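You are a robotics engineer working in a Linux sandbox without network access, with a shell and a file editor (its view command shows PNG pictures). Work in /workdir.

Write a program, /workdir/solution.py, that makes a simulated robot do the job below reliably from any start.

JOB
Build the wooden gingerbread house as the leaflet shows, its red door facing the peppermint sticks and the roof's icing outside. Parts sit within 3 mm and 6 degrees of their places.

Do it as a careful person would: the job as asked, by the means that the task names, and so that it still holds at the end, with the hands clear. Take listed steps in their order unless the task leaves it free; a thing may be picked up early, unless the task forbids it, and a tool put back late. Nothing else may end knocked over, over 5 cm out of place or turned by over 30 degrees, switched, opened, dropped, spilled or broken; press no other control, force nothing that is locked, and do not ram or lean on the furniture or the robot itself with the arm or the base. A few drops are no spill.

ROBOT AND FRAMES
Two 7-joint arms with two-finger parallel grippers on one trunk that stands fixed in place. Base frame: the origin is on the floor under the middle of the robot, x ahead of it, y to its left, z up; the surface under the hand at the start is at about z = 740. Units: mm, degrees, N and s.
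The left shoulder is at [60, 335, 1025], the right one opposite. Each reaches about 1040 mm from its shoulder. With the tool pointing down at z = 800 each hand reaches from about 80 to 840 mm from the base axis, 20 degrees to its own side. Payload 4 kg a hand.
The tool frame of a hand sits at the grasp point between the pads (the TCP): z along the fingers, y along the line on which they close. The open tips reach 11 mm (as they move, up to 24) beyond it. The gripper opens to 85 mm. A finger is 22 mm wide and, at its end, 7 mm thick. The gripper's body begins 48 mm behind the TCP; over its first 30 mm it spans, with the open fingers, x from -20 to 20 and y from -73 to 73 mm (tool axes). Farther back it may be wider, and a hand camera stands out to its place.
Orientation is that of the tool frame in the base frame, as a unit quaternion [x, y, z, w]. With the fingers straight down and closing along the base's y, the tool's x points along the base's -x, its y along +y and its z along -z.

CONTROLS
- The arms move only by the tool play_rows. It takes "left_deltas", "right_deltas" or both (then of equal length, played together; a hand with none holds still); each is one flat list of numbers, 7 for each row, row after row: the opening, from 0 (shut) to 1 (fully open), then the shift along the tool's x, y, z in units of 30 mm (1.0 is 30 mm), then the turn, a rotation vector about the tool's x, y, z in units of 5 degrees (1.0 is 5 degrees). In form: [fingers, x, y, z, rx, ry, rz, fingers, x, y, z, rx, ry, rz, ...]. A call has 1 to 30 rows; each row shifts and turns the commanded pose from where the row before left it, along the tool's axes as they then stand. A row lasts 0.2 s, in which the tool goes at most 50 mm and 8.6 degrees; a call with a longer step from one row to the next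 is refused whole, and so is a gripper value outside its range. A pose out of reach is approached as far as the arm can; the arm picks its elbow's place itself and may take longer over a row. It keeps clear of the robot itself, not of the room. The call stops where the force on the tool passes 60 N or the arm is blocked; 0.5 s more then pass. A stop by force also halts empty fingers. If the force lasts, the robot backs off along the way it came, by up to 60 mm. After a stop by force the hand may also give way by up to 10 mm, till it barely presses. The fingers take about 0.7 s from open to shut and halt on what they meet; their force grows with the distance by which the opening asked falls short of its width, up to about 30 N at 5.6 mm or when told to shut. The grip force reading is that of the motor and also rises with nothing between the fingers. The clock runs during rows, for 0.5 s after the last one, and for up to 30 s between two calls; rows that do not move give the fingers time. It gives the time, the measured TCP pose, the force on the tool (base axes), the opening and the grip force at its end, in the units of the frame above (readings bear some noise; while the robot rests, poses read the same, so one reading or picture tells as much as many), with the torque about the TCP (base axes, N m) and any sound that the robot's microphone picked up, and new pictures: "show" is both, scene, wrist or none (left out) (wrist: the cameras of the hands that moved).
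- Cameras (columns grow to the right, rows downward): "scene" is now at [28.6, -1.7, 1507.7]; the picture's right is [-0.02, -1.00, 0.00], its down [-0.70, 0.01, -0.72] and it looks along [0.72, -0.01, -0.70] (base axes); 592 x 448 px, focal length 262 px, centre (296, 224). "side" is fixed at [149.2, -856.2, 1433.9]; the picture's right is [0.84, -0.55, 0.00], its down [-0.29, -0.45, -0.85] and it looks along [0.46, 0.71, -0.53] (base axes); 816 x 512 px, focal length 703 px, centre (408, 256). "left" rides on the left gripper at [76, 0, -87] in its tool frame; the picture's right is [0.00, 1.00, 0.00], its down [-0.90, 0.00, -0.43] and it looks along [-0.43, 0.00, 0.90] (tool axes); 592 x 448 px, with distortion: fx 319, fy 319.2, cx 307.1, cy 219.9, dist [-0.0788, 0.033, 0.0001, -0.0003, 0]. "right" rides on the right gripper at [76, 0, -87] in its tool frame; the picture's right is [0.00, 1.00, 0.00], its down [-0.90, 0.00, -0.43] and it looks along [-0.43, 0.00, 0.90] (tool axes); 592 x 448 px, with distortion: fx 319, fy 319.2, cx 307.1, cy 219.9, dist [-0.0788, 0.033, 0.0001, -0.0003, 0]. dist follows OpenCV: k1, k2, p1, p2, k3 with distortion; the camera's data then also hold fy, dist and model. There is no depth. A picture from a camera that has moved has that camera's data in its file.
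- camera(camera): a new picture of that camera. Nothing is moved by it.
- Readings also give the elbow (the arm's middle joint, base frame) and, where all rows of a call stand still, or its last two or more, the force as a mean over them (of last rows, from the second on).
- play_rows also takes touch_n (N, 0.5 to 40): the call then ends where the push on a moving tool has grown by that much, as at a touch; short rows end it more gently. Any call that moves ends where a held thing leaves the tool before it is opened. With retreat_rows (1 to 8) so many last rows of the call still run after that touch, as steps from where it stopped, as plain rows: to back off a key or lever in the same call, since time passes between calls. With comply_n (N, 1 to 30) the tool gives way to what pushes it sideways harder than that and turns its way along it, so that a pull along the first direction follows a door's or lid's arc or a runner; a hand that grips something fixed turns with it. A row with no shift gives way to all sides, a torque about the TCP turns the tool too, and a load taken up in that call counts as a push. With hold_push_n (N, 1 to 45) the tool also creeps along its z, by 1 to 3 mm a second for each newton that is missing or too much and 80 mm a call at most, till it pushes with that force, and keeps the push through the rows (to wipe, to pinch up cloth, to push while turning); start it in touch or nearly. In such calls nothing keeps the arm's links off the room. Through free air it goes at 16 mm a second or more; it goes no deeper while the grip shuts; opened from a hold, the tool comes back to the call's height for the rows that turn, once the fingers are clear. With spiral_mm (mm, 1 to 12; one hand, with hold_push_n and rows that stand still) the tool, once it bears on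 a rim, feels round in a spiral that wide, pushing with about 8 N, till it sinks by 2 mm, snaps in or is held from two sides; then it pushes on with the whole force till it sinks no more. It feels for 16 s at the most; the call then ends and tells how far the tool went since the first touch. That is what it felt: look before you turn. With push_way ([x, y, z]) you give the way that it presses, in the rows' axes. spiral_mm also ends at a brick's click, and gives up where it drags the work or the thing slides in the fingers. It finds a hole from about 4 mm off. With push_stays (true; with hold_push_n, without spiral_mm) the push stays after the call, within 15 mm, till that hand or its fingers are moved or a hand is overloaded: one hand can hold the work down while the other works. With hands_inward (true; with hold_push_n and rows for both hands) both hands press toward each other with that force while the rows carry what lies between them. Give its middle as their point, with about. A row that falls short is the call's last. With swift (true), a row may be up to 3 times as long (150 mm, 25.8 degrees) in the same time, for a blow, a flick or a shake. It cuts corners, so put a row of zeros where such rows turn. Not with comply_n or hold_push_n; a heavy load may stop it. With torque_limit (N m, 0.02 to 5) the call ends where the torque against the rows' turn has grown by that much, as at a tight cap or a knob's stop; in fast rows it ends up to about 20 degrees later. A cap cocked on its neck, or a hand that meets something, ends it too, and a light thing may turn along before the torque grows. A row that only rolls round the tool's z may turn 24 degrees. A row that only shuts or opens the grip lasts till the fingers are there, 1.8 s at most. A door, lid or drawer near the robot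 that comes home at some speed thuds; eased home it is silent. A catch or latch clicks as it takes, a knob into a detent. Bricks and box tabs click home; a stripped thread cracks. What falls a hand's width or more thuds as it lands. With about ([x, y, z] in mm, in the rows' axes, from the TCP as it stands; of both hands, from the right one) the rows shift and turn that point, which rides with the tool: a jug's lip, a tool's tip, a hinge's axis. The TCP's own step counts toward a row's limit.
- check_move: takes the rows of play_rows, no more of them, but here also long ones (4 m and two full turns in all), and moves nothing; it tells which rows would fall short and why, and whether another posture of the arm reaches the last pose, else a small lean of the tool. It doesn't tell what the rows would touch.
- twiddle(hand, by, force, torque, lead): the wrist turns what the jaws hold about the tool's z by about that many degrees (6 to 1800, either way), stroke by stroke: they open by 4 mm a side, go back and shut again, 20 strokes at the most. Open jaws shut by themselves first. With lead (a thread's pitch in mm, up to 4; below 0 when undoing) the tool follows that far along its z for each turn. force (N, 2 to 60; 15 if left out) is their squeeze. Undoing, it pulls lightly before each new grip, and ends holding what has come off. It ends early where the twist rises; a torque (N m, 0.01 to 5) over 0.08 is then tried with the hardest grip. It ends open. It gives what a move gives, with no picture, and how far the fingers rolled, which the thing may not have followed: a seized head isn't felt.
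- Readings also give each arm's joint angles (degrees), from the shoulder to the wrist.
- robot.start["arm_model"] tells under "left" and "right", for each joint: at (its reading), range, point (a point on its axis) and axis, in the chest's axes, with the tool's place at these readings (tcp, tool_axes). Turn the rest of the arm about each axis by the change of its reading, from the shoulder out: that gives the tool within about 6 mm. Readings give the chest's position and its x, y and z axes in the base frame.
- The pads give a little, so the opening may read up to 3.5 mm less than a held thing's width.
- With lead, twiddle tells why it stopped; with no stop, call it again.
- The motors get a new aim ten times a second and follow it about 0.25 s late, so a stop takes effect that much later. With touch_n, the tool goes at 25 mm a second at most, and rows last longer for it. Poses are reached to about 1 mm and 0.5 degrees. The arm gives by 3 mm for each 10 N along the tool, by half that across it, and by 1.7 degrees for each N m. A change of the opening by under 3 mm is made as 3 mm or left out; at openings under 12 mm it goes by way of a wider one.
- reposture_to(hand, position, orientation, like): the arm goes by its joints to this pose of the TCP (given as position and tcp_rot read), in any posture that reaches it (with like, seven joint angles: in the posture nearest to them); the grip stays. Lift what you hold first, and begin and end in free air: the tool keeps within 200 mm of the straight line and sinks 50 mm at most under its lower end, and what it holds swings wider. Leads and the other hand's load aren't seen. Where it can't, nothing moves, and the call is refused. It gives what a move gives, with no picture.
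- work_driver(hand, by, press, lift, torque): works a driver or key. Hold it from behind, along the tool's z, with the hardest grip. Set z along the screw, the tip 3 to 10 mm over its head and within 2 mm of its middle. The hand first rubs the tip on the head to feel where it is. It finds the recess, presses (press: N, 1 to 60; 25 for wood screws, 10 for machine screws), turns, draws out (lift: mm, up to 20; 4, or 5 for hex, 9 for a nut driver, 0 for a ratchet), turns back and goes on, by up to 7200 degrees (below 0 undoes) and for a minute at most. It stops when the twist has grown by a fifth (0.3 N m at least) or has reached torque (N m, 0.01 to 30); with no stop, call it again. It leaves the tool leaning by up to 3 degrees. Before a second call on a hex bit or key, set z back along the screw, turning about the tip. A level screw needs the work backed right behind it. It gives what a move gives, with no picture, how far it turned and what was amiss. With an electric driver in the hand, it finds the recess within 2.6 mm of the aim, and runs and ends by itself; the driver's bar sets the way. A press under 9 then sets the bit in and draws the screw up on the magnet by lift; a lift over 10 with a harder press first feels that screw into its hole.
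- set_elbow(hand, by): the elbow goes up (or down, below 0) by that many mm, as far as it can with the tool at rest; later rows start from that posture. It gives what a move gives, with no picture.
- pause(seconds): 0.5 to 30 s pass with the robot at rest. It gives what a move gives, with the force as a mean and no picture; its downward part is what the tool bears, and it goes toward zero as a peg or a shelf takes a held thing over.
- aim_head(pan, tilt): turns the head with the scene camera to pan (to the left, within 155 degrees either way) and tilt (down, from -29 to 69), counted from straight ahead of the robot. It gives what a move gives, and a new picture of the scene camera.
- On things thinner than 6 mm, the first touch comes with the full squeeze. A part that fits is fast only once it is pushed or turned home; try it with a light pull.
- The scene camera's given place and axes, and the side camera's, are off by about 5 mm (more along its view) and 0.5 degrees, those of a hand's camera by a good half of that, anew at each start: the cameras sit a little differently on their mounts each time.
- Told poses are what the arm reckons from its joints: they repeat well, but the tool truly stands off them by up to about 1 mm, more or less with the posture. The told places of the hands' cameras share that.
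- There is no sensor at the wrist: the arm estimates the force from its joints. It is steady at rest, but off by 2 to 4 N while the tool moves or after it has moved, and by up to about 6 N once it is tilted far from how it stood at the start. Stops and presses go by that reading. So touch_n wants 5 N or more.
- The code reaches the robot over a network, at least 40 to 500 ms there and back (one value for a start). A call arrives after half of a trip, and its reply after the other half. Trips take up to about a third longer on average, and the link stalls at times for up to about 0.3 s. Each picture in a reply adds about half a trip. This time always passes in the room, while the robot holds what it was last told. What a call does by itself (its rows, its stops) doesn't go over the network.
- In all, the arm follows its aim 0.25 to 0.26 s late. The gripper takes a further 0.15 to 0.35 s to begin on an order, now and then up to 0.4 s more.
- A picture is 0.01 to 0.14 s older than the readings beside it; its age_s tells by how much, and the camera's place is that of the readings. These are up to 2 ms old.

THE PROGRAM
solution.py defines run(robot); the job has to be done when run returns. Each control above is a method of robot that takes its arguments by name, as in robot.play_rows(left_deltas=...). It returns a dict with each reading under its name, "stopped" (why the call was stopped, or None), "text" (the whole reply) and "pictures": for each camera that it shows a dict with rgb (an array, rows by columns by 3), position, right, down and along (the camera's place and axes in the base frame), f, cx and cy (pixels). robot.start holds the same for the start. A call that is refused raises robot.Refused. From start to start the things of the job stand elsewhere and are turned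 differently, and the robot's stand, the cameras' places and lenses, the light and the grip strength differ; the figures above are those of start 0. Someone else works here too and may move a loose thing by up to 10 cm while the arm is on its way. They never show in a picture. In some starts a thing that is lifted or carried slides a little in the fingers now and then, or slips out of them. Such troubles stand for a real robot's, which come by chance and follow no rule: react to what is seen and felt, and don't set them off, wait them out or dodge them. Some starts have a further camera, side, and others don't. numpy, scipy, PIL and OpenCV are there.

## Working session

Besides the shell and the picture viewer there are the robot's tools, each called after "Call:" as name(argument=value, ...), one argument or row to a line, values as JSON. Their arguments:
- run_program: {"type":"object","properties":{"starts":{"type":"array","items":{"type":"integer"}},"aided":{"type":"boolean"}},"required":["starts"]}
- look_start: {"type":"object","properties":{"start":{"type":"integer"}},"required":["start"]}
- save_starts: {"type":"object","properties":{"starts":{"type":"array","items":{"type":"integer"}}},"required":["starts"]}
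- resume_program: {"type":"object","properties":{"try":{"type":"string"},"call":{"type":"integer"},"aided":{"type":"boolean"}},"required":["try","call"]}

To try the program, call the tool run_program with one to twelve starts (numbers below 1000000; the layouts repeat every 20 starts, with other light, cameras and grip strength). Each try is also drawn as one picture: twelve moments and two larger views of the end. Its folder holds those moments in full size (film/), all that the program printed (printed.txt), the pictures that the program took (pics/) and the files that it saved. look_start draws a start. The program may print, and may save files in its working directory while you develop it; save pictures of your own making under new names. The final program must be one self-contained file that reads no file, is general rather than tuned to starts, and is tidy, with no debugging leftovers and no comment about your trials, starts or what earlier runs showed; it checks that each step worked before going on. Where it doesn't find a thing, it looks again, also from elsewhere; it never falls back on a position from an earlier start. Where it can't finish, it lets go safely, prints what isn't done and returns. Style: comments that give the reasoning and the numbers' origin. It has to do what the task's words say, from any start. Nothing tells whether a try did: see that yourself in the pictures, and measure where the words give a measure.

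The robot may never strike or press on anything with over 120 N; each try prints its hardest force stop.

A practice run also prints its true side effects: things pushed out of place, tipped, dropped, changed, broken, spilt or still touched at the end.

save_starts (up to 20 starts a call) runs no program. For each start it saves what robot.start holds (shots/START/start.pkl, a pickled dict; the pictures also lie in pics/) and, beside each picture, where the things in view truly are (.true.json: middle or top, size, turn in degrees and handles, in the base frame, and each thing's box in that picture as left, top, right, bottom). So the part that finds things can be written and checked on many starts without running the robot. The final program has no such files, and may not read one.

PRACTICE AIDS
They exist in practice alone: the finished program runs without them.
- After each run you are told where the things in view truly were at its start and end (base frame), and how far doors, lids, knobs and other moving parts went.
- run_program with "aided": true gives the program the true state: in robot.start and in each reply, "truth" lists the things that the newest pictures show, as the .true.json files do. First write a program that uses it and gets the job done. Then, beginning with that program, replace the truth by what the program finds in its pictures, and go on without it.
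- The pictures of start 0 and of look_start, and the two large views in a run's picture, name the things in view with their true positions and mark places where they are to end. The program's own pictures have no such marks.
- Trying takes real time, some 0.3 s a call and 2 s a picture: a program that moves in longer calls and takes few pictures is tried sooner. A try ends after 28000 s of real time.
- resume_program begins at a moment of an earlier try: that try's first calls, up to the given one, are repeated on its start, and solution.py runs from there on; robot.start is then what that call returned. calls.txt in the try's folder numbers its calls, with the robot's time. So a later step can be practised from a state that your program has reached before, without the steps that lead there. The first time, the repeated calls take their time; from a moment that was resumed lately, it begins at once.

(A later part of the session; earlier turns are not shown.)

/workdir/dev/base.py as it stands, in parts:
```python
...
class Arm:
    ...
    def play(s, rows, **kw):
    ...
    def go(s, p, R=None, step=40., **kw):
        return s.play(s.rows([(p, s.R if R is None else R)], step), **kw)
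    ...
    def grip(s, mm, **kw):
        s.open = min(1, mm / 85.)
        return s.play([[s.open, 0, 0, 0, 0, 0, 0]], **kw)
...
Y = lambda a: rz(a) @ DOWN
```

View /workdir/v/a.png

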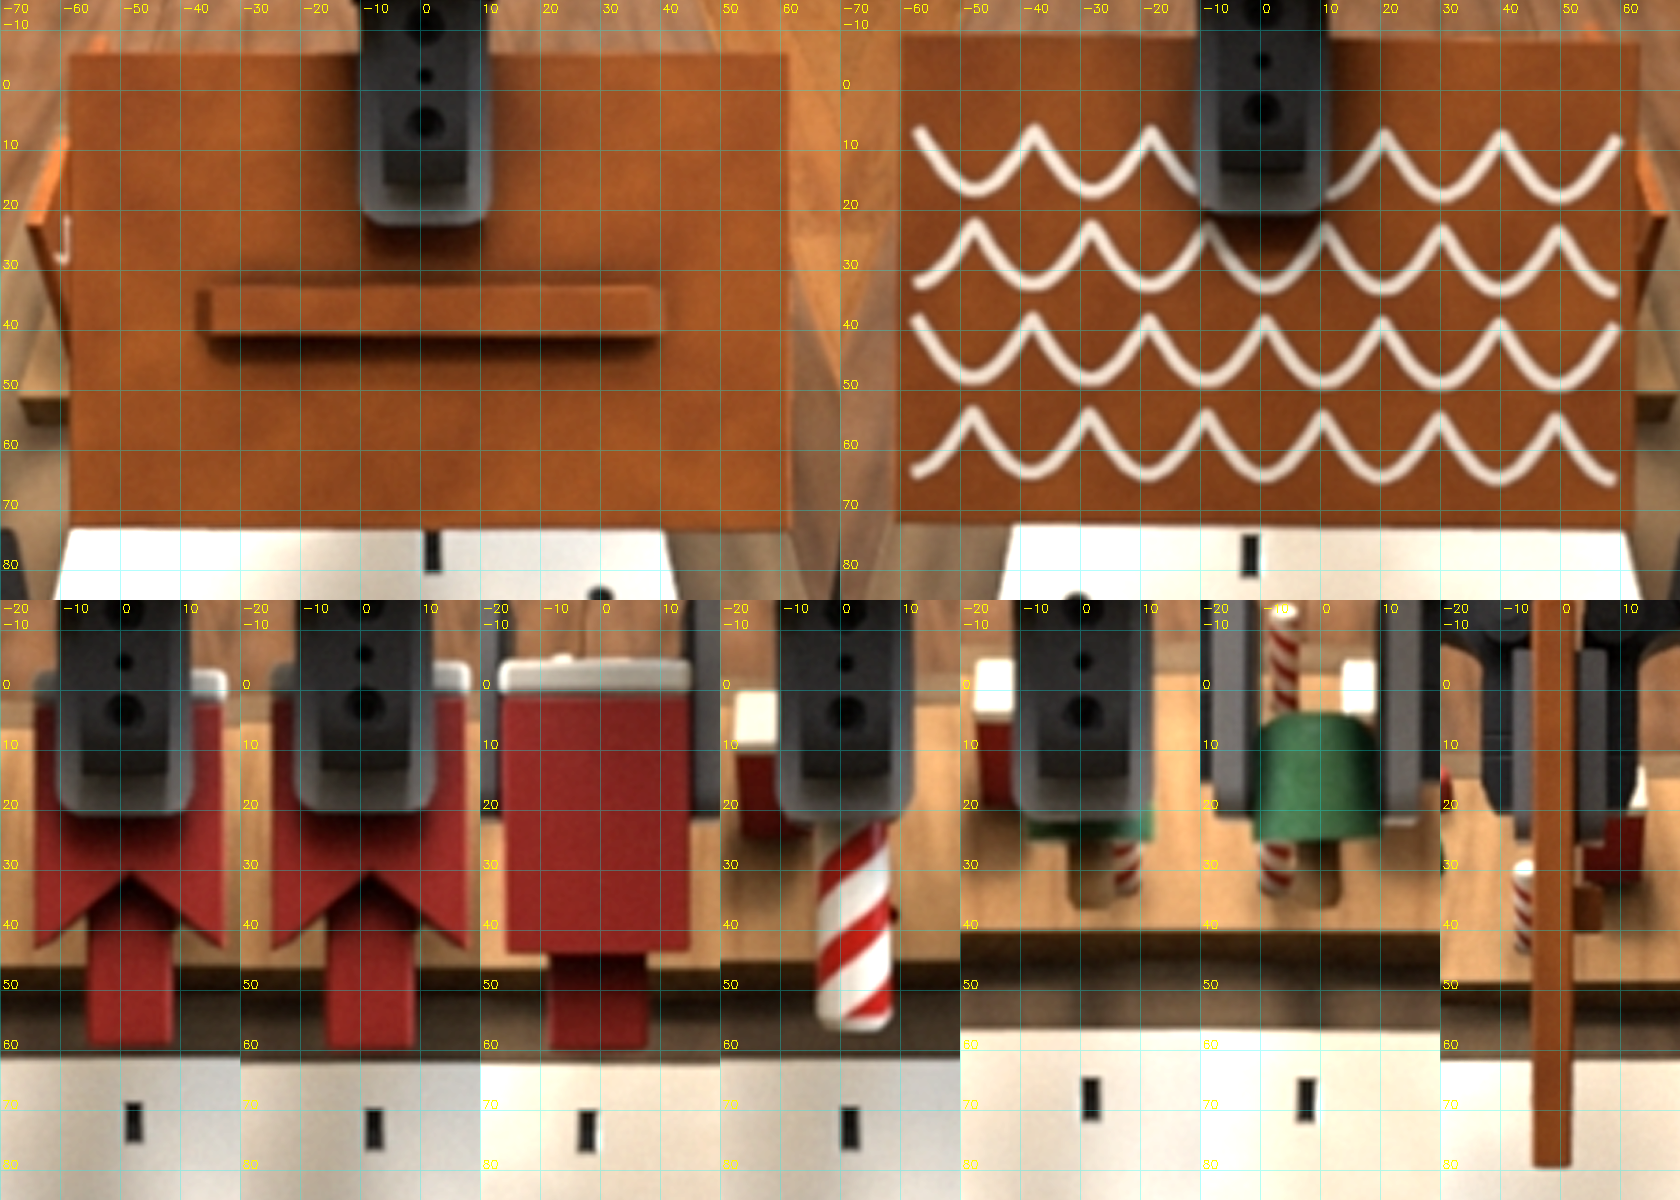

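View /workdir/v/b.png

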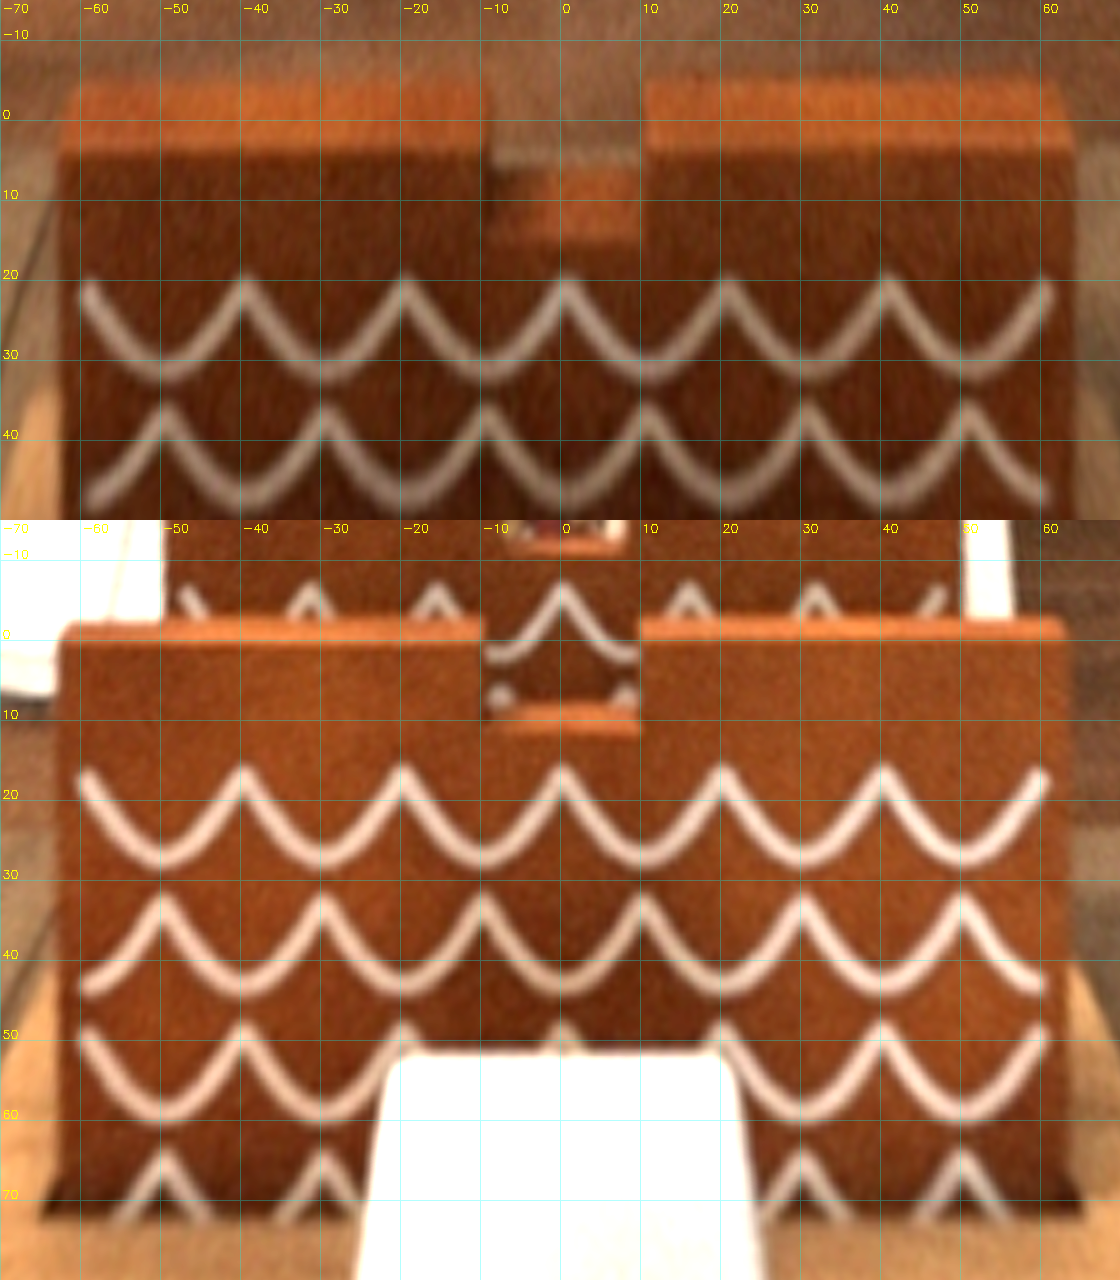

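```bash
cd /workdir/dev; cat > e4.py <<'EOF'
def run(robot):
    L, R = Arm(robot, 'left'), Arm(robot, 'right')
    def st(tag):
        print(tag, L.r['time_s'], L.p, Rot.from_matrix(L.R @ Y(90).T).as_rotvec(degrees=True).round(2), L.f, L.r['left_ft_torque'], (L.r['stopped'] or '')[:60])
    def rel(d, n=1, **kw):
        return L.play([[L.open, *(Y(90).T @ np.array(d) / 30 / n), 0, 0, 0]] * n, **kw)
    L.open = 30 / 85
    L.go([614, 250, 1000], Y(90)); st('go')
    for i in range(3): rel([0, 0, 0]); st('zero')
    for d in ([.3, 0, 0], [.3, 0, 0], [.3, 0, 0], [-.3, 0, 0], [-.3, 0, 0], [-.3, 0, 0], [0, .3, 0], [0, .3, 0], [0, -.3, 0], [0, -.3, 0], [0, 0, -30], [0, 0, 30], [0, 0, -30], [0, 0, 30], [30, 0, 0], [-30, 0, 0], [0, 30, 0], [0, -30, 0]):
        rel(d); st(str(d))
    rel([0, 0, -100], 4); st('down')
    rel([0, 0, -30], 3); st('down')
    L.grip(0); st('grip')
    rel([0, 0, 30], 3); st('up')
    rel([0, 0, 60], 2); st('up')
    rel([-40, -250, 0], 8); st('over')
    rel([0, 0, -70], 3); st('hover')
    for i in range(3):
        e = np.array([574, 0, 890]) - L.p
        rel(e); st('fix')
    for off in ([0, 0], [1, 0], [1.5, 0], [2, 0], [-1.5, 0], [0, 1.5], [0, 2.5]):
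        e = np.array([574 + off[0], off[1], 888]) - L.p
        rel(e); st('at %s' % off)
        rel([0, 0, -20], 10, touch_n=8); st('   touch')
        rel([0, 0, 888 - L.p[2]], 2); st('   up')
    e = np.array([576.5, 0, 887]) - L.p
    rel(e); st('at 2.5')
    rel([0, 0, 0], 3, hold_push_n=10, spiral_mm=4); st('spiral'); print(L.r['text'])
    rel([0, 0, 888 - L.p[2]], 2); st('   up')
    e = np.array([575.2, 0, 887]) - L.p
    rel(e); st('at 1.2')
    rel([0, 0, -18], 12, comply_n=2, touch_n=12); st('comply'); print(L.r['text'])
    L.grip(30); st('open')
    rel([0, 0, 100], 4, show='wrist'); print(L.r['truth'])
EOF
cat base.py e4.py > ../solution.py
```

```text
(no output)
```

Call:
run_program(
  starts=[0],
  aided=true,
)

```text
start 0: the program ran to its end; ended at 81 s after 60 calls; force stops 0; side effects: none; picture: runs/006_start0/film.png
truly, at the start (base frame, mm): door gable middle [562.0, 250.0, 825.0], turned -90.0 degrees; window gable middle [614.0, 250.0, 825.0], turned -90.0 degrees; side wall panel middle [514.0, 250.0, 799.0], turned -90.0 degrees; side wall panel middle [464.0, 250.0, 799.0], turned -90.0 degrees; roof panel middle [617.0, -250.0, 801.0], turned -90.0 degrees; roof panel middle [567.0, -250.0, 801.0], turned -90.0 degrees; chimney middle [504.0, -250.0, 792.0], turned -90.0 degrees; fir tree middle [409.0, 290.0, 802.0], turned -90.0 degrees; fir tree middle [409.0, 210.0, 802.0], turned -90.0 degrees; peppermint stick middle [464.0, -195.0, 790.0], turned -90.0 degrees; peppermint stick middle [464.0, -305.0, 790.0], turned -90.0 degrees; red gumdrop middle [409.0, -305.0, 777.0], turned -90.0 degrees; yellow gumdrop middle [409.0, -195.0, 777.0], turned -90.0 degrees; green gumdrop middle [409.0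, -250.0, 777.0], turned -90.0 degrees; slotted block middle [509.0, -250.0, 763.0], turned -90.0 degrees; slotted block middle [509.0, 250.0, 763.0], turned -90.0 degrees
truly, at the end (base frame, mm): door gable middle [562.0, 250.0, 825.0], turned -90.0 degrees; window gable middle [574.0, 0.0, 827.0], turned -90.0 degrees; side wall panel middle [514.0, 250.0, 799.0], turned -90.0 degrees; side wall panel middle [464.0, 250.0, 799.0], turned -90.0 degrees; roof panel middle [617.0, -250.0, 801.0], turned -90.0 degrees; roof panel middle [567.0, -250.0, 801.0], turned -90.0 degrees; chimney middle [504.0, -250.0, 792.0], turned -90.0 degrees; fir tree middle [409.0, 290.0, 802.0], turned -90.0 degrees; fir tree middle [409.0, 210.0, 802.0], turned -90.0 degrees; peppermint stick middle [464.0, -195.0, 790.0], turned -90.0 degrees; peppermint stick middle [464.0, -305.0, 790.0], turned -90.0 degrees; red gumdrop middle [409.0, -305.0, 777.0], turned -90.0 degrees; yellow gumdrop middle [409.0, -195.0, 777.0], turned -90.0 degrees; green gumdrop middle [409.0, -250.0, 777.0], turned -90.0 degrees; snow base middle [499.0, 0.0, 764.0], turned -90.0 degrees; oak pastry board middle [509.0, 0.0, 747.0], turned -90.0 degrees
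e on the tool changed by as much as was asked; the commanded pose now lies on the row's line, as far along as the tool got
open 79.0 [ 5.76e+02 -4.00e-01  8.83e+02] [-0.73 -0.41  0.32] [-0.2 -0.1 -0.5] [0.11, -0.03, 0.07] 
[{'name': 'door gable', 'centre': [562.0, 250.0, 825.0], 'size': [153.0, 9.0, 130.0], 'yaw': -90.0, 'tilt': 0, 'foot_top_z': [760.0, 890.0]}, {'name': 'window gable', 'centre': [574.0, 0.0, 827.0], 'size': [153.0, 6.0, 130.0], 'yaw': -90.0, 'tilt': 0, 'foot_top_z': [762.0, 892.0]}, {'name': 'side wall panel', 'centre': [514.0, 250.0, 799.0], 'size': [82.0, 6.0, 78.0], 'yaw': -90.0, 'tilt': 0, 'foot_top_z': [760.0, 838.0]}, {'name': 'side wall panel', 'centre': [464.0, 250.0, 799.0], 'size': [82.0, 6.0, 78.0], 'yaw': -90.0, 'tilt': 0, 'foot_top_z': [760.0, 838.0]}, {'name': 'roof panel', 'centre': [617.0, -250.0, 801.0], 'size': [125.0, 11.0, 83.0], 'yaw': -90.0, 'tilt': 0, 'foot_top_z': [760.0, 843.0]}, {'name': 'roof panel', 'centre': [567.0, -250.0, 801.0], 'size': [125.0, 11.0, 83.0], 'yaw': -90.0, 'tilt': 0, 'foot_top_z': [760.0, 843.0]}, {'name': 'chimney', 'centre': [504.0, -250.0, 792.0], 'size': [33.0, 31.0, 64.0], 'yaw': -90.0, 'tilt': 0, 'foot_top_z': [760.0, 824.0]}, {'name': 'fir tree', 'centre': [409.0, 290.0, 802.0], 'size': [46.0, 6.0, 83.0], 'yaw': -90.0, 'tilt': 0, 'foot_top_z': [760.0, 844.0]}, {'name': 'fir tree', 'centre': [409.0, 210.0, 802.0], 'size': [46.0, 6.0, 83.0], 'yaw': -90.0, 'tilt': 0, 'foot_top_z': [760.0, 844.0]}, {'name': 'peppermint stick', 'centre': [464.0, -195.0, 790.0], 'size': [12.0, 12.0, 60.0], 'yaw': -90.0, 'tilt': 0, 'foot_top_z': [760.0, 820.0]}, {'name': 'peppermint stick', 'centre': [464.0, -305.0, 790.0], 'size': [12.0, 12.0, 60.0], 'yaw': -90.0, 'tilt': 0, 'foot_top_z': [760.0, 820.0]}, {'name': 'red gumdrop',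 'centre': [409.0, -305.0, 777.0], 'size': [22.0, 22.0, 32.0], 'yaw': -90.0, 'tilt': 0, 'foot_top_z': [760.0, 793.0]}, {'name': 'yellow gumdrop', 'centre': [409.0, -195.0, 777.0], 'size': [22.0, 22.0, 32.0], 'yaw': -90.0, 'tilt': 0, 'foot_top_z': [760.0, 793.0]}, {'name': 'green gumdrop', 'centre': [409.0, -250.0, 777.0], 'size': [22.0, 22.0, 32.0], 'yaw': -90.0, 'tilt': 0, 'foot_top_z': [760.0, 793.0]}, {'name': 'snow base', 'centre': [499.0, 0.0, 764.0], 'size': [250.0, 200.0, 20.0], 'yaw': -90.0, 'tilt': 0, 'foot_top_z': [754.0, 774.0]}, {'name': 'oak pastry board', 'centre': [509.0, 0.0, 747.0], 'size': [760.0, 320.0, 14.0], 'yaw': -90.0, 'tilt': 0, 'foot_top_z': [740.0, 754.0]}]
```

```bash
cd /workdir; grep -v -E "^(chest|head|right_)" runs/006_start0/printed.txt | cut -c1-330 
```

```text
go 3.0 [614.5 249.6 999.3] [-0.24  0.24  0.  ] [0.7 1.2 0. ] [-0.26, 0.06, 0.01] 
zero 3.9 [614.4 249.8 999.6] [-0.24  0.08 -0.16] [ 0.1  1.2 -0.2] [-0.3, -0.02, 0.02] 
zero 4.8 [614.4 249.8 999.6] [-0.24  0.08 -0.16] [ 0.2  1.2 -0.2] [-0.3, -0.02, 0.01] 
zero 5.6 [614.4 249.8 999.5] [-0.24  0.08 -0.16] [ 0.1  1.2 -0.2] [-0.29, -0.01, 0.01] 
[0.3, 0, 0] 6.5 [614.4 249.8 999.6] [-0.24  0.08 -0.16] [ 0.1  1.3 -0.2] [-0.28, 0.0, 0.01] 
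[0.3, 0, 0] 7.3 [614.4 249.8 999.6] [-0.24  0.08 -0.16] [ 0.1  1.2 -0.2] [-0.28, 0.02, 0.02] 
[0.3, 0, 0] 8.2 [614.4 249.8 999.6] [-0.24  0.08 -0.16] [ 0.1  1.2 -0.2] [-0.27, -0.02, 0.03] 
[-0.3, 0, 0] 9.1 [614.4 249.8 999.6] [-0.24  0.08 -0.16] [ 0.1  1.2 -0.2] [-0.28, -0.03, 0.03] 
[-0.3, 0, 0] 9.9 [614.4 249.8 999.6] [-0.24  0.08 -0.16] [ 0.1  1.2 -0.2] [-0.27, -0.02, 0.02] 
[-0.3, 0, 0] 10.8 [614.4 249.8 999.6] [-0.24  0.08 -0.16] [ 0.1  1.2 -0.2] [-0.28, -0.01, 0.03] 
[0, 0.3, 0] 11.6 [614.4 249.8 999.6] [-0.24  0.08 -0.16] [ 0.1  1.2 -0.2] [-0.29, 0.0, 0.03] 
[0, 0.3, 0] 12.5 [614.4 249.8 999.6] [-0.24  0.08 -0.16] [ 0.1  1.2 -0.3] [-0.27, 0.0, 0.01] 
[0, -0.3, 0] 13.3 [614.4 249.8 999.6] [-0.24  0.08 -0.16] [ 0.1  1.2 -0.3] [-0.27, -0.02, 0.02] 
[0, -0.3, 0] 14.2 [614.4 249.8 999.6] [-0.24  0.08 -0.16] [ 0.1  1.2 -0.3] [-0.3, -0.01, 0.03] 
[0, 0, -30] 15.1 [614.5 249.7 970.7] [-0.16  0.   -0.16] [1.8 1.7 0.3] [-0.23, 0.22, 0.05] 
[0, 0, 30] 16.0 [613.9 249.8 999.2] [-0.32  0.   -0.16] [ 1.   0.8 -0.3] [-0.19, 0.12, -0.01] 
[0, 0, -30] 16.8 [614.6 250.4 969.7] [-0.16  0.   -0.16] [ 2.4 -0.2  0.3] [-0.02, 0.3, 0.0] 
[0, 0, 30] 17.7 [613.5 249.6 999.5] [-0.32  0.   -0.16] [ 1.7  0.2 -0.1] [0.05, 0.27, -0.03] 
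[30, 0, 0] 18.5 [644.2 249.9 999.4] [-0.24  0.08 -0.16] [ 0.3  1.2 -0.2] [-0.32, 0.07, 0.01] 
[-30, 0, 0] 19.4 [613.7 250.2 999.9] [-0.24 -0.08 -0.16] [ 1.9  1.7 -0.8] [-0.09, 0.18, -0.09] 
[0, 30, 0] 20.4 [614.1 280.4 999.8] [-0.16  0.   -0.16] [ 1.5  1.2 -0.6] [-0.24, 0.09, 0.04] 
[0, -30, 0] 21.3 [ 613.8  250.5 1000.1] [ 0.    0.   -0.08] [-0.1  1.2 -1.3] [-0.11, 0.04, 0.05] 
down 22.8 [613.7 249.9 899.5] [ 0.    0.   -0.08] [1.3 1.1 0.1] [-0.15, 0.17, -0.1] 
down 24.0 [613.5 250.1 868.9] [ 0.    0.   -0.08] [1.3 0.5 0.2] [-0.02, 0.08, 0.13] 
grip 25.5 [613.9 250.2 870.1] [ 0.    0.   -0.08] [ 1.4  0.2 -0.1] [0.01, 0.04, 0.08] 
up 26.7 [613.3 249.4 899.7] [-0.08  0.08 -0.08] [-0.1  1.3 -0.6] [-0.14, -0.08, -0.09] 
up 27.8 [613.6 250.2 959.2] [-0.08  0.08 -0.08] [ 1.3  0.3 -1.1] [-0.06, 0.18, -0.05] 
over 30.0 [ 5.738e+02 -4.000e-01  9.592e+02] [ 0.    0.   -0.08] [ 1.1  1.3 -1.3] [-0.21, 0.11, 0.02] 
hover 31.3 [573.9  -0.  889.6] [ 0.    0.   -0.08] [ 1.3  0.6 -0.7] [-0.14, 0.16, 0.04] 
fix 32.1 [ 5.739e+02 -3.000e-01  8.898e+02] [ 0.    0.   -0.08] [ 1.3  0.6 -0.9] [-0.15, 0.16, 0.05] 
fix 33.0 [ 5.739e+02 -4.000e-01  8.906e+02] [ 0.    0.   -0.08] [ 1.7  0.4 -0.7] [-0.11, 0.25, -0.01] 
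fix 33.9 [5.741e+02 8.000e-01 8.895e+02] [-0.08  0.08 -0.08] [ 1.5  0.2 -1.1] [-0.13, 0.15, 0.05] 
at [0, 0] 34.7 [ 5.739e+02 -6.000e-01  8.882e+02] [-0.08  0.08 -0.08] [ 1.8  0.2 -0.9] [-0.11, 0.25, 0.08] 
   touch 37.4 [ 5.744e+02 -4.000e-01  8.721e+02] [-0.08  0.08 -0.08] [0.4 2.9 4.6] [-0.29, 0.25, 0.14] 
   up 38.5 [ 5.739e+02 -7.000e-01  8.838e+02] [-0.16  0.   -0.08] [ 1.1  0.5 -1.3] [-0.06, 0.19, -0.12] 
at [1, 0] 39.4 [ 5.749e+02 -5.000e-01  8.883e+02] [-0.08  0.08 -0.08] [ 0.7  0.4 -1.6] [-0.07, 0.14, -0.13] 
stopped stopped in row 10 (left hand): the force on the tool changed by as much as was asked; the commanded pose now lies on the row's line, as far along as the tool got
   touch 42.4 [ 5.748e+02 -1.000e-01  8.719e+02] [ 0.    0.16 -0.08] [0.4 0.7 0.8] [-0.05, 0.3, 0.21] stopped in row 10 (left hand): the force on the tool changed
   up 43.5 [5.746e+02 3.000e-01 8.881e+02] [-0.   -0.16 -0.08] [ 0.   0.3 -1.7] [-0.02, 0.0, -0.07] 
at [1.5, 0] 44.4 [5.762e+02 3.000e-01 8.881e+02] [-0.   -0.16  0.  ] [ 0.3 -0.3 -1.2] [0.01, 0.05, -0.04] 
stopped stopped in row 6 (left hand): the force on the tool changed by as much as was asked; the commanded pose now lies on the row's line, as far along as the tool got
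   touch 46.2 [ 5.765e+02 -3.000e-01  8.835e+02] [-0.   -0.16 -0.08] [0.2 1.1 0.7] [-0.14, 0.09, 0.16] stopped in row 6 (left hand): the force on the tool changed 
   up 47.3 [5.764e+02 1.000e-01 8.880e+02] [-0.   -0.16 -0.08] [ 0.   1.4 -1. ] [-0.23, 0.04, -0.03] 
at [2, 0] 48.2 [5.765e+02 1.000e-01 8.879e+02] [-0.   -0.16 -0.08] [ 0.   1.5 -1. ] [-0.24, 0.05, -0.05] 
stopped stopped in row 7 (left hand): the force on the tool changed by as much as was asked; the commanded pose now lies on the row's line, as far along as the tool got
   touch 50.1 [ 5.757e+02 -4.000e-01  8.837e+02] [-0.   -0.16 -0.08] [1.2 1.3 0. ] [-0.15, 0.29, 0.05] stopped in row 7 (left hand): the force on the tool changed 
   up 51.2 [ 5.755e+02 -1.000e-01  8.877e+02] [-0.   -0.16 -0.08] [ 0.2  0.3 -1.3] [-0.05, 0.03, -0.03] 
at [-1.5, 0] 52.0 [ 5.728e+02 -2.000e-01  8.878e+02] [-0.   -0.16 -0.08] [ 0.8  0.9 -0.9] [-0.03, 0.11, -0.01] 
   touch 54.7 [ 5.736e+02 -2.000e-01  8.722e+02] [ 0.08 -0.08  0.  ] [0.7 1.8 6.2] [-0.04, 0.06, 0.14] 
   up 55.7 [572.8  -0.  883.7] [0.   0.16 0.  ] [ 0.5  0.3 -0.8] [-0.03, 0.2, -0.07] 
at [0, 1.5] 56.6 [573.9   1.5 888. ] [0.   0.16 0.  ] [ 0.5  1.4 -0.9] [-0.23, 0.13, -0.13] 
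stopped stopped in row 10 (left hand): the force on the tool changed by as much as was asked; the commanded pose now lies on the row's line, as far along as the tool got
   touch 59.6 [5.745e+02 4.000e-01 8.721e+02] [-0.08  0.08  0.  ] [ 0.6 -0.6  1. ] [-0.11, 0.12, 0.22] stopped in row 10 (left hand): the force on the tool changed
   up 60.7 [574.2   1.7 888.3] [0.   0.16 0.  ] [ 1.3  0.5 -1.3] [-0.09, 0.1, -0.09] 
at [0, 2.5] 61.5 [574.2   2.3 887.4] [0.   0.16 0.  ] [ 1.2  0.1 -0.3] [0.01, 0.06, -0.05] 
stopped stopped in row 7 (left hand): the force on the tool changed by as much as was asked; the commanded pose now lies on the row's line, as far along as the tool got
   touch 63.6 [574.6   1.1 882.9] [ 0.24 -0.08  0.  ] [ 1.1 -0.1 -0.4] [0.07, 0.18, 0.12] stopped in row 7 (left hand): the force on the tool changed 
   up 64.6 [573.3   2.3 888.5] [ 0.24 -0.08  0.  ] [ 0.8  0.  -1.2] [-0.05, 0.12, -0.1] 
at 2.5 65.5 [ 5.769e+02 -3.000e-01  8.872e+02] [ 0.24 -0.08  0.  ] [ 0.4  1.2 -0.9] [-0.28, 0.15, -0.01] 
stopped stopped in row 3 (left hand): it sank and bears again, or is held from two sides; the commanded pose is now the measured one
spiral 73.4 [573.3   1.  871.5] [-1.05 -0.41  0.  ] [0.6 0.4 1.8] [-0.1, 0.11, 0.03] stopped in row 3 (left hand): it sank and bears again, or is
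time_s: 73.4
left_position: [573.3, 1.0, 871.5]
left_tcp_rot: [0.707, -0.707, 0.009, 0.004]
left_force: [0.6, 0.4, 1.8]
left_mean force: [0.92, 1.09, 5.95]
left_ft_torque: [-0.1, 0.11, 0.03]
left_grip_width: 6.0
left_grasp_force: 28.7
left_joint angles: [26.5, 49.4, -12.5, 64.0, 9.7, 66.7, 51.6]
left_elbow: [347.9, 193.1, 1300.0]
left joints allow a turn about the tool's z of: [140.0, -260.0]
the left tool went since the first touch: [-4.0, 1.6, -12.0]
stopped in row 3 (left hand): it sank and bears again, or is held from two sides; the commanded pose is now the measured one
   up 74.5 [573.2   1.4 888.2] [-1.05 -0.41  0.  ] [ 1.7  0.  -1. ] [0.03, 0.22, -0.11] 
at 1.2 75.3 [5.753e+02 2.000e-01 8.864e+02] [-1.05 -0.41  0.  ] [ 0.3  0.2 -0.6] [-0.04, 0.09, -0.01] 
stopped stopped in row 9 (left hand): the force on the tool changed by as much as was asked; the commanded pose now lies on the row's line, as far along as the tool got
comply 77.8 [ 5.760e+02 -4.000e-01  8.831e+02] [-0.73 -0.41  0.32] [-0.4  0.1  0. ] [0.13, -0.02, 0.08] stopped in row 9 (left hand): the force on the tool changed 
time_s: 77.8
left_position: [576.0, -0.4, 883.1]
left_tcp_rot: [0.709, -0.705, 0.007, 0.002]
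left_force: [-0.4, 0.1, 0.0]
left_ft_torque: [0.13, -0.02, 0.08]
left_grip_width: 6.0
left_grasp_force: 29.3
left_joint angles: [26.7, 49.2, -12.5, 62.0, 9.7, 69.0, 51.5]
left_elbow: [347.0, 191.9, 1300.9]
left joints allow a turn about the tool's z of: [140.0, -260.0]
stopped in row 9 (left hand): the force on the tool changed by as much as was asked; the commanded pose now lies on the row's line, as far along as the tool got
open 79.0 [ 5.76e+02 -4.00e-01  8.83e+02] [-0.73 -0.41  0.32] [-0.2 -0.1 -0.5] [0.11, -0.03, 0.07] 
[{'name': 'door gable', 'centre': [562.0, 250.0, 825.0], 'size': [153.0, 9.0, 130.0], 'yaw': -90.0, 'tilt': 0, 'foot_top_z': [760.0, 890.0]}, {'name': 'window gable', 'centre': [574.0, 0.0, 827.0], 'size': [153.0, 6.0, 130.0], 'yaw': -90.0, 'tilt': 0, 'foot_top_z': [762.0, 892.0]}, {'name': 'side wall panel', 'centre': [514.0, 2
```

```bash
cd /workdir/dev; cat > base.py <<'EOF'
import numpy as np, cv2, pickle, time
from scipy.spatial.transform import Rotation as Rot

DOWN = np.diag([-1.0, 1.0, -1.0])
def rx(a): return Rot.from_euler('x', a, degrees=True).as_matrix()
def ry(a): return Rot.from_euler('y', a, degrees=True).as_matrix()
def rz(a): return Rot.from_euler('z', a, degrees=True).as_matrix()
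Y = lambda a: rz(a) @ DOWN
CAM_P = np.array([76., 0, -87])
A = lambda *a: np.array(a, float)
np.set_printoptions(suppress=True, precision=2, linewidth=200)
class Arm:
    def __init__(s, robot, name):
        s.robot, s.name = robot, name
        s.take(robot.start)
        s.cp, s.cR = s.p.copy(), s.R.copy()
        s.open = min(1.0, robot.start[name + '_grip_width'] / 85.0)
    def take(s, r):
        s.r = r
        s.p = np.array(r[s.name + '_position'], float)
        s.R = Rot.from_quat(r[s.name + '_tcp_rot']).as_matrix()
        s.f = np.array(r[s.name + '_force'], float)
        s.w = r[s.name + '_grip_width']
    def path(s, pts, step=40., turn=8., **kw):
        p, R = s.cp, s.cR
        rows, poses = [], []
        for (q, Q) in pts:
            q = np.array(q, float)
            rv = Rot.from_matrix(R.T @ Q).as_rotvec(degrees=True)
            n = int(max(1, np.ceil(np.linalg.norm(q - p) / step), np.ceil(np.linalg.norm(rv) / turn)))
            for i in range(n):
                Ri = R @ Rot.from_rotvec(rv * i / n, degrees=True).as_matrix()
                rows.append([s.open, *(Ri.T @ (q - p) / n / 30), *(rv / n / 5)])
                poses.append((p + (q - p) * (i + 1) / n, R @ Rot.from_rotvec(rv * (i + 1) / n, degrees=True).as_matrix()))
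            p, R = q, Q
        for i in range(0, len(rows), 30):
            k = dict(kw)
            if i + 30 < len(rows): k.pop('show', None)
            r = s.robot.play_rows(**{s.name + '_deltas': [float(x) for row in rows[i:i + 30] for x in row]}, **k)
            s.take(r)
            if 'out of reach' in r['text']:
                print(r['text']); raise RuntimeError('reach')
            e = poses[min(i + 29, len(poses) - 1)]
            if r['stopped']:
                if "row's line" in r['stopped']:
                    d = e[0] - s.cp
                    s.cp = s.cp + d * ((s.p - s.cp) @ d) / (d @ d)
                else:
                    print('stopped', r['stopped'])
                    s.cp, s.cR = s.p.copy(), s.R.copy()
                break
            s.cp, s.cR = e
        return r
    def go(s, p, R=None, step=40., **kw):
        return s.path([(p, s.cR if R is None else R)], step, **kw)
    def grip(s, mm, **kw):
        s.open = min(1, mm / 85.)
        return s.go(s.cp, **kw)
    def cam_to(s, cam, R):
        return np.array(cam, float) - R @ CAM_P
    def brief(s, tag=''):
        r = s.r
        print(tag, s.name, 't', r['time_s'], 'p', s.p, 'err', s.p - s.cp, 'f', s.f, 'w', s.w, 'q', r[s.name + '_joint angles'], (r['stopped'] or '')[:50], [l for l in r['text'].split('\n') if 'sound' in l or 'heard' in l])
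EOF
cat > e5.py <<'EOF'
def run(robot):
    L, R = Arm(robot, 'left'), Arm(robot, 'right')
    log = []
    def snap(cam, tag):
        r = robot.camera(camera=cam)
        log.append(dict(tag=tag, cam=cam, pic=r['pictures'][cam], L=(L.p, L.R, L.w), R=(R.p, R.R, R.w), truth=r.get('truth')))
        pickle.dump(log, open('log.pkl', 'wb'))
        return r['truth']
    T = robot.start['truth']
    g = [t for t in T if t['name'] == 'window gable'][0]['centre']
    B = A(g[0] - 115, g[1] - 250, 774)
    print('base', B)
    def part(truth, name, near):
        c = [t for t in truth if t['name'] == name]
        if not c: return None
        return min(c, key=lambda t: np.linalg.norm(A(*t['centre']) - near))
    def pick(arm, name, c, p, Q, op):
        arm.open = op / 85
        up = A(0, 0, 1)
        arm.path([(A(p[0], p[1], 990), Q), (p + 45 * up, Q)])
        arm.go(p, step=15)
        arm.grip(0); arm.brief('\n== ' + name + ' grip')
        rel = arm.R.T @ (c - arm.p)
        arm.go(p + 20 * up, step=7)
        return rel
    def slip(arm, name, rel, tag):
        t = part(snap(arm.name, name + ' ' + tag), name, arm.p + arm.R @ rel)
        if t is None: print('NOT SEEN'); return rel
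        now = arm.R.T @ (A(*t['centre']) - arm.p)
        print('  slip', tag, now - rel, 'w', arm.w, t['yaw'], t['tilt'], t['centre'], 'SLID' if np.linalg.norm(now - rel) > 1.8 else '')
        return now if np.linalg.norm(now - rel) > 1.8 else rel
    def insert(arm, name, c, p, Q, op, c2, yaw, high, depth=12):
        rel = pick(arm, name, c, p, Q, op)
        Q2 = rz(yaw) @ Q
        p2 = c2 + rz(yaw) @ (p - c)
        arm.go(p + A(0, 0, high))
        slip(arm, name, rel, 'lifted')
        arm.path([(A(p2[0], p2[1], max(p2[2] + depth + 15, p[2] + high)), Q2), (p2 + A(0, 0, depth + 15), Q2)])
        r2 = slip(arm, name, rel, 'hover')
        if arm.w < 3:
            print('DROPPED'); arm.brief(); snap('scene', 'drop'); arm.grip(op); arm.go(A(p2[0], p2[1], 1000)); return
        p2 = p2 - Q2 @ (r2 - rel)
        arm.go(p2 + A(0, 0, depth + 4))
        arm.go(p2 - A(0, 0, 3), step=3, touch_n=8); arm.brief('touch %.1f' % (arm.p[2] - p2[2]))
        if arm.p[2] - p2[2] > 4:
            arm.path([(arm.cp, arm.cR)] * 3, hold_push_n=8, spiral_mm=3, push_way=[float(x) for x in arm.cR.T @ A(0, 0, -1)]); arm.brief('spiral %.1f' % (arm.p[2] - p2[2]))
        arm.grip(op)
        arm.go(arm.cp - 30 * arm.cR[:, 2])
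        arm.go(A(arm.cp[0], arm.cp[1], 990))
        print('  placed', part(snap(arm.name, name + ' placed'), name, c2), 'want', c2)
    LK = B + A(10, 250, -2); RK = B + A(10, -250, -2)
    R.go(RK + A(0, -30, 250), Y(-90))
    insert(L, 'window gable', LK + A(105, 0, 53), LK + A(105, 0, 98), Y(90), 26, B + A(75, 0, 53), 0, 40)
    insert(L, 'door gable', LK + A(53.5, 0, 53), LK + A(55, 0, 98), Y(90), 26, B + A(-16.5, 0, 53), 0, 100)
    insert(L, 'side wall panel', LK + A(5, 0, 27), LK + A(5, 0, 58), Y(90), 26, B + A(30, -50, 27), -90, 150)
    insert(L, 'side wall panel', LK + A(-45, 0, 27), LK + A(-45, 0, 58), Y(90), 26, B + A(30, 50, 27), -90, 150)
    Q = rx(-60) @ Y(90)
    L.go(LK + A(0, 0, 250))
    H = B + A(30, 0, 0)
    for s, x in ((-1, 55), (1, 105)):
        name = 'roof panel'
        c = RK + A(x + 2.5, 0, 29.5)
        off = 22
        rel = pick(R, name, c, RK + A(x, off, 66), Y(-90), 26)
        R.go(R.cp + A(0, 0, 120))
        slip(R, name, rel, 'lifted')
        def frame(th):
            t = np.radians(th)
            return A(0, -s * np.cos(t), np.sin(t)), A(0, s * np.sin(t), np.cos(t))
        b, n = frame(75)
        Q = np.stack([np.cross(-n, -b), -n, -b], 1)
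        foot = H + A(0, s * 65.5, 65)
        p = foot + 3 * n + 78 * b + off * Q[:, 0]
        up = frame(39)[0]
        R.path([(A(p[0], p[1], 1010), Q), (p + 2 * up + A(0, 0, 15), Q)])
        r2 = slip(R, name, rel, 'hover')
        if R.w < 3:
            print('DROPPED'); R.brief(); snap('scene', 'drop'); R.grip(26); continue
        p = p - Q @ (r2 - rel)
        R.go(p + 2 * up + A(0, 0, 5))
        R.go(p + 2 * up - A(0, 0, 4), step=2, touch_n=5); R.brief('touch %.1f' % (R.p[2] - p[2]))
        snap('side', 'roof set')
        R.grip(24)
        snap('side', 'roof open')
        pts = []
        for th, cc in ((68, 20), (60, 12), (53, 8), (47, 5)) + (((42, 5), (39, 5)) if s < 0 else ()):
            tip = foot + 83 * frame(th)[0] + cc * Q[:, 2]
            pts.append((tip - 22.5 * Q[:, 2] - 12 * Q[:, 1] + off * Q[:, 0], Q))
        R.path(pts, step=4); R.brief('lowered')
        print(part(snap('side', 'roof low'), name, H + A(0, s * 35, 95)))
        R.go(R.cp - 10 * Q[:, 2], step=3); R.brief('out')
        R.go(A(R.cp[0], R.cp[1], 1000))
        print('  placed', part(snap('right', name + ' placed'), name, H + A(0, s * 35, 95)))
    insert(R, 'chimney', RK + A(-5, 0, 20), RK + A(-5, 0, 50), Y(-90), 50, H + A(0, 0, 128.7), 0, 180, depth=30)
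    Q = ry(-25) @ Y(0)
    for s in (1, -1):
        insert(R, 'peppermint stick', RK + A(-45, s * 55, 18), RK + A(-45, s * 55, 42), Q, 30, B + A(-47, s * 32, 18), 0, 90)
    R.go(RK + A(0, -30, 250))
    insert(L, 'fir tree', LK + A(-100, -40, 30), LK + A(-100, -40, 58), Y(90), 26, B + A(-22, 98, 30), 0, 60)
    insert(L, 'fir tree', LK + A(-100, 40, 30), LK + A(-100, 40, 58), Y(90), 26, B + A(-22, -98, 30), 0, 200)
    L.go(LK + A(0, 0, 250))
    for nm, y, t in (('red', -55, A(-76, 80, 5)), ('yellow', 55, A(-80, 0, 5)), ('green', 0, A(-76, -80, 5))):
        insert(R, nm + ' gumdrop', RK + A(-100, y, 5), RK + A(-110, y, 28), Q, 40, B + t, 0, 100)
    R.go(RK + A(0, -30, 250))
EOF
cat base.py e5.py > ../solution.py
```

```text
(no output)
```

Call:
run_program(
  starts=[0],
  aided=true,
)

```text
start 0: the program crashed; ended at 285 s after 170 calls; force stops 1, the hardest at 95 N; side effects: none; picture: runs/007_start0/film.png
truly, at the start (base frame, mm): door gable middle [562.0, 250.0, 825.0], turned -90.0 degrees; window gable middle [614.0, 250.0, 825.0], turned -90.0 degrees; side wall panel middle [514.0, 250.0, 799.0], turned -90.0 degrees; side wall panel middle [464.0, 250.0, 799.0], turned -90.0 degrees; roof panel middle [617.0, -250.0, 801.0], turned -90.0 degrees; roof panel middle [567.0, -250.0, 801.0], turned -90.0 degrees; chimney middle [504.0, -250.0, 792.0], turned -90.0 degrees; fir tree middle [409.0, 290.0, 802.0], turned -90.0 degrees; fir tree middle [409.0, 210.0, 802.0], turned -90.0 degrees; peppermint stick middle [464.0, -195.0, 790.0], turned -90.0 degrees; peppermint stick middle [464.0, -305.0, 790.0], turned -90.0 degrees; red gumdrop middle [409.0, -305.0, 777.0], turned -90.0 degrees; yellow gumdrop middle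 [409.0, -195.0, 777.0], turned -90.0 degrees; green gumdrop middle [409.0, -250.0, 777.0], turned -90.0 degrees; slotted block middle [509.0, -250.0, 763.0], turned -90.0 degrees; slotted block middle [509.0, 250.0, 763.0], turned -90.0 degrees
truly, at the end (base frame, mm): door gable middle [516.0, 32.0, 786.0], turned -88.0 degrees; window gable middle [664.0, -3.0, 757.0], turned -99.0 degrees; side wall panel middle [526.0, -46.0, 802.0], turned -179.0 degrees; side wall panel middle [563.0, 97.0, 777.0], turned 169.0 degrees; roof panel middle [582.0, 9.0, 779.0], turned -176.0 degrees; roof panel middle [559.0, -111.0, 791.0], turned -52.0 degrees; chimney middle [584.0, 58.0, 796.0], turned -57.0 degrees; fir tree middle [485.0, -100.0, 816.0], turned -90.0 degrees; fir tree middle [479.0, 98.0, 816.0], turned -89.0 degrees; peppermint stick middle [443.0, 30.0, 786.0], turned -78.0 degrees; peppermint stick middle [423.0, -34.0, 780.0], turned -88.0 degrees; red gumdrop middle [408.0, -314.0, 777.0], turned -89.0 degrees; yellow gumdrop middle [406.0, -205.0, 777.0], turned -89.0 degrees; green gumdrop middle [407.0, -259.0, 777.0], turned -89.0 degrees; slotted block middle [507.0, -258.0, 763.0], turned -89.0 degrees; slotted block middle [513.0, 251.0, 763.0], turned -89.0 degrees
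[ 0.03 -2.98  4.01] w 6.0 -89.0 0 [411.0, 290.0, 999.0] SLID
  slip hover [-0.62 -2.65  3.61] w 6.0 -89.0 0 [484.0, -97.0, 830.0] SLID
touch 10.4 left t 255.6 p [ 482.  -100.5  846. ] err [ 7.65 -1.88  0.  ] f [0.  0.7 0.1] w 6.0 q [35.4, 51.9, -21.6, 66.4, 18.7, 64.9, 32.1] stopped in row 6 (left hand): the force on the too []
spiral 10.2 left t 272.8 p [ 483.3 -103.2  845.8] err [ 8.95 -4.58 -0.2 ] f [2.3 4.6 6.3] w 6.0 q [36.3, 52.0, -21.0, 66.0, 19.2, 64.8, 32.3]  []
  placed {'name': 'fir tree', 'centre': [485.0, -100.0, 816.0], 'size': [46.0, 6.0, 83.0], 'yaw': -90.0, 'tilt': 0, 'foot_top_z': [774.0, 857.0]} want [477. -98. 804.]
time_s: 285.0
left_position: [510.7, 243.7, 1016.4]
left_tcp_rot: [0.708, -0.706, 0.004, -0.002]
left_force: [1.7, 1.8, -0.4]
left_ft_torque: [-0.32, 0.2, 0.07]
left_grip_width: 26.0
left_grasp_force: 0.0
left_joint angles: [-5.1, 23.6, -23.4, 84.4, 9.5, 73.5, 70.6]
left_elbow: [224.9, 350.1, 1412.0]
right_position: [402.6, -312.3, 870.6]
right_tcp_rot: [-0.001, 0.975, -0.001, 0.222]
right_force: [0.6, 0.3, -1.9]
right_ft_torque: [-0.2, -0.09, -0.16]
right_grip_width: 40.0
right_grasp_force: 0.0
right_joint angles: [13.0, 11.2, 9.7, 145.2, 2.5, -1.9, 173.7]
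right_elbow: [142.1, -317.1, 1436.9]
right hand out of reach, approached as far as the arm can: row 7 (row 7: joint 4, 7 at its end (1 is at the shoulder); short by 25.0 mm and 0.0 degrees)
right joints allow a turn about the tool's z of: [360.0, -80.0]
chest position: [0.0, 0.1, 1024.9]
chest axes: [[1.0, 0.0, 0.0], [0.0, 1.0, 0.0], [0.0, 0.0, 1.0]]
head pan, tilt: [-1.2, 44.1]
stops so far: 1, the hardest at 95 N
Traceback (most recent call last):
  File "solution.py", line 166, in run
    insert(R, nm + ' gumdrop', RK + A(-100, y, 5), RK + A(-110, y, 28), Q, 40, B + t, 0, 100)
    ~~~~~~^^^^^^^^^^^^^^^^^^^^^^^^^^^^^^^^^^^^^^^^^^^^^^^^^^^^^^^^^^^^^^^^^^^^^^^^^^^^^^^^^^^
  File "solution.py", line 96, in insert
    rel = pick(arm, name, c, p, Q, op)
  File "solution.py", line 83, in pick
    arm.path([(A(p[0], p[1], 990), Q), (p + 45 * up, Q)])
    ~~~~~~~~^^^^^^^^^^^^^^^^^^^^^^^^^^^^^^^^^^^^^^^^^^^^^
  File "solution.py", line 42, in path
    print(r['text']); raise RuntimeError('reach')
                      ^^^^^^^^^^^^^^^^^^^^^^^^^^^
RuntimeError: reach
```

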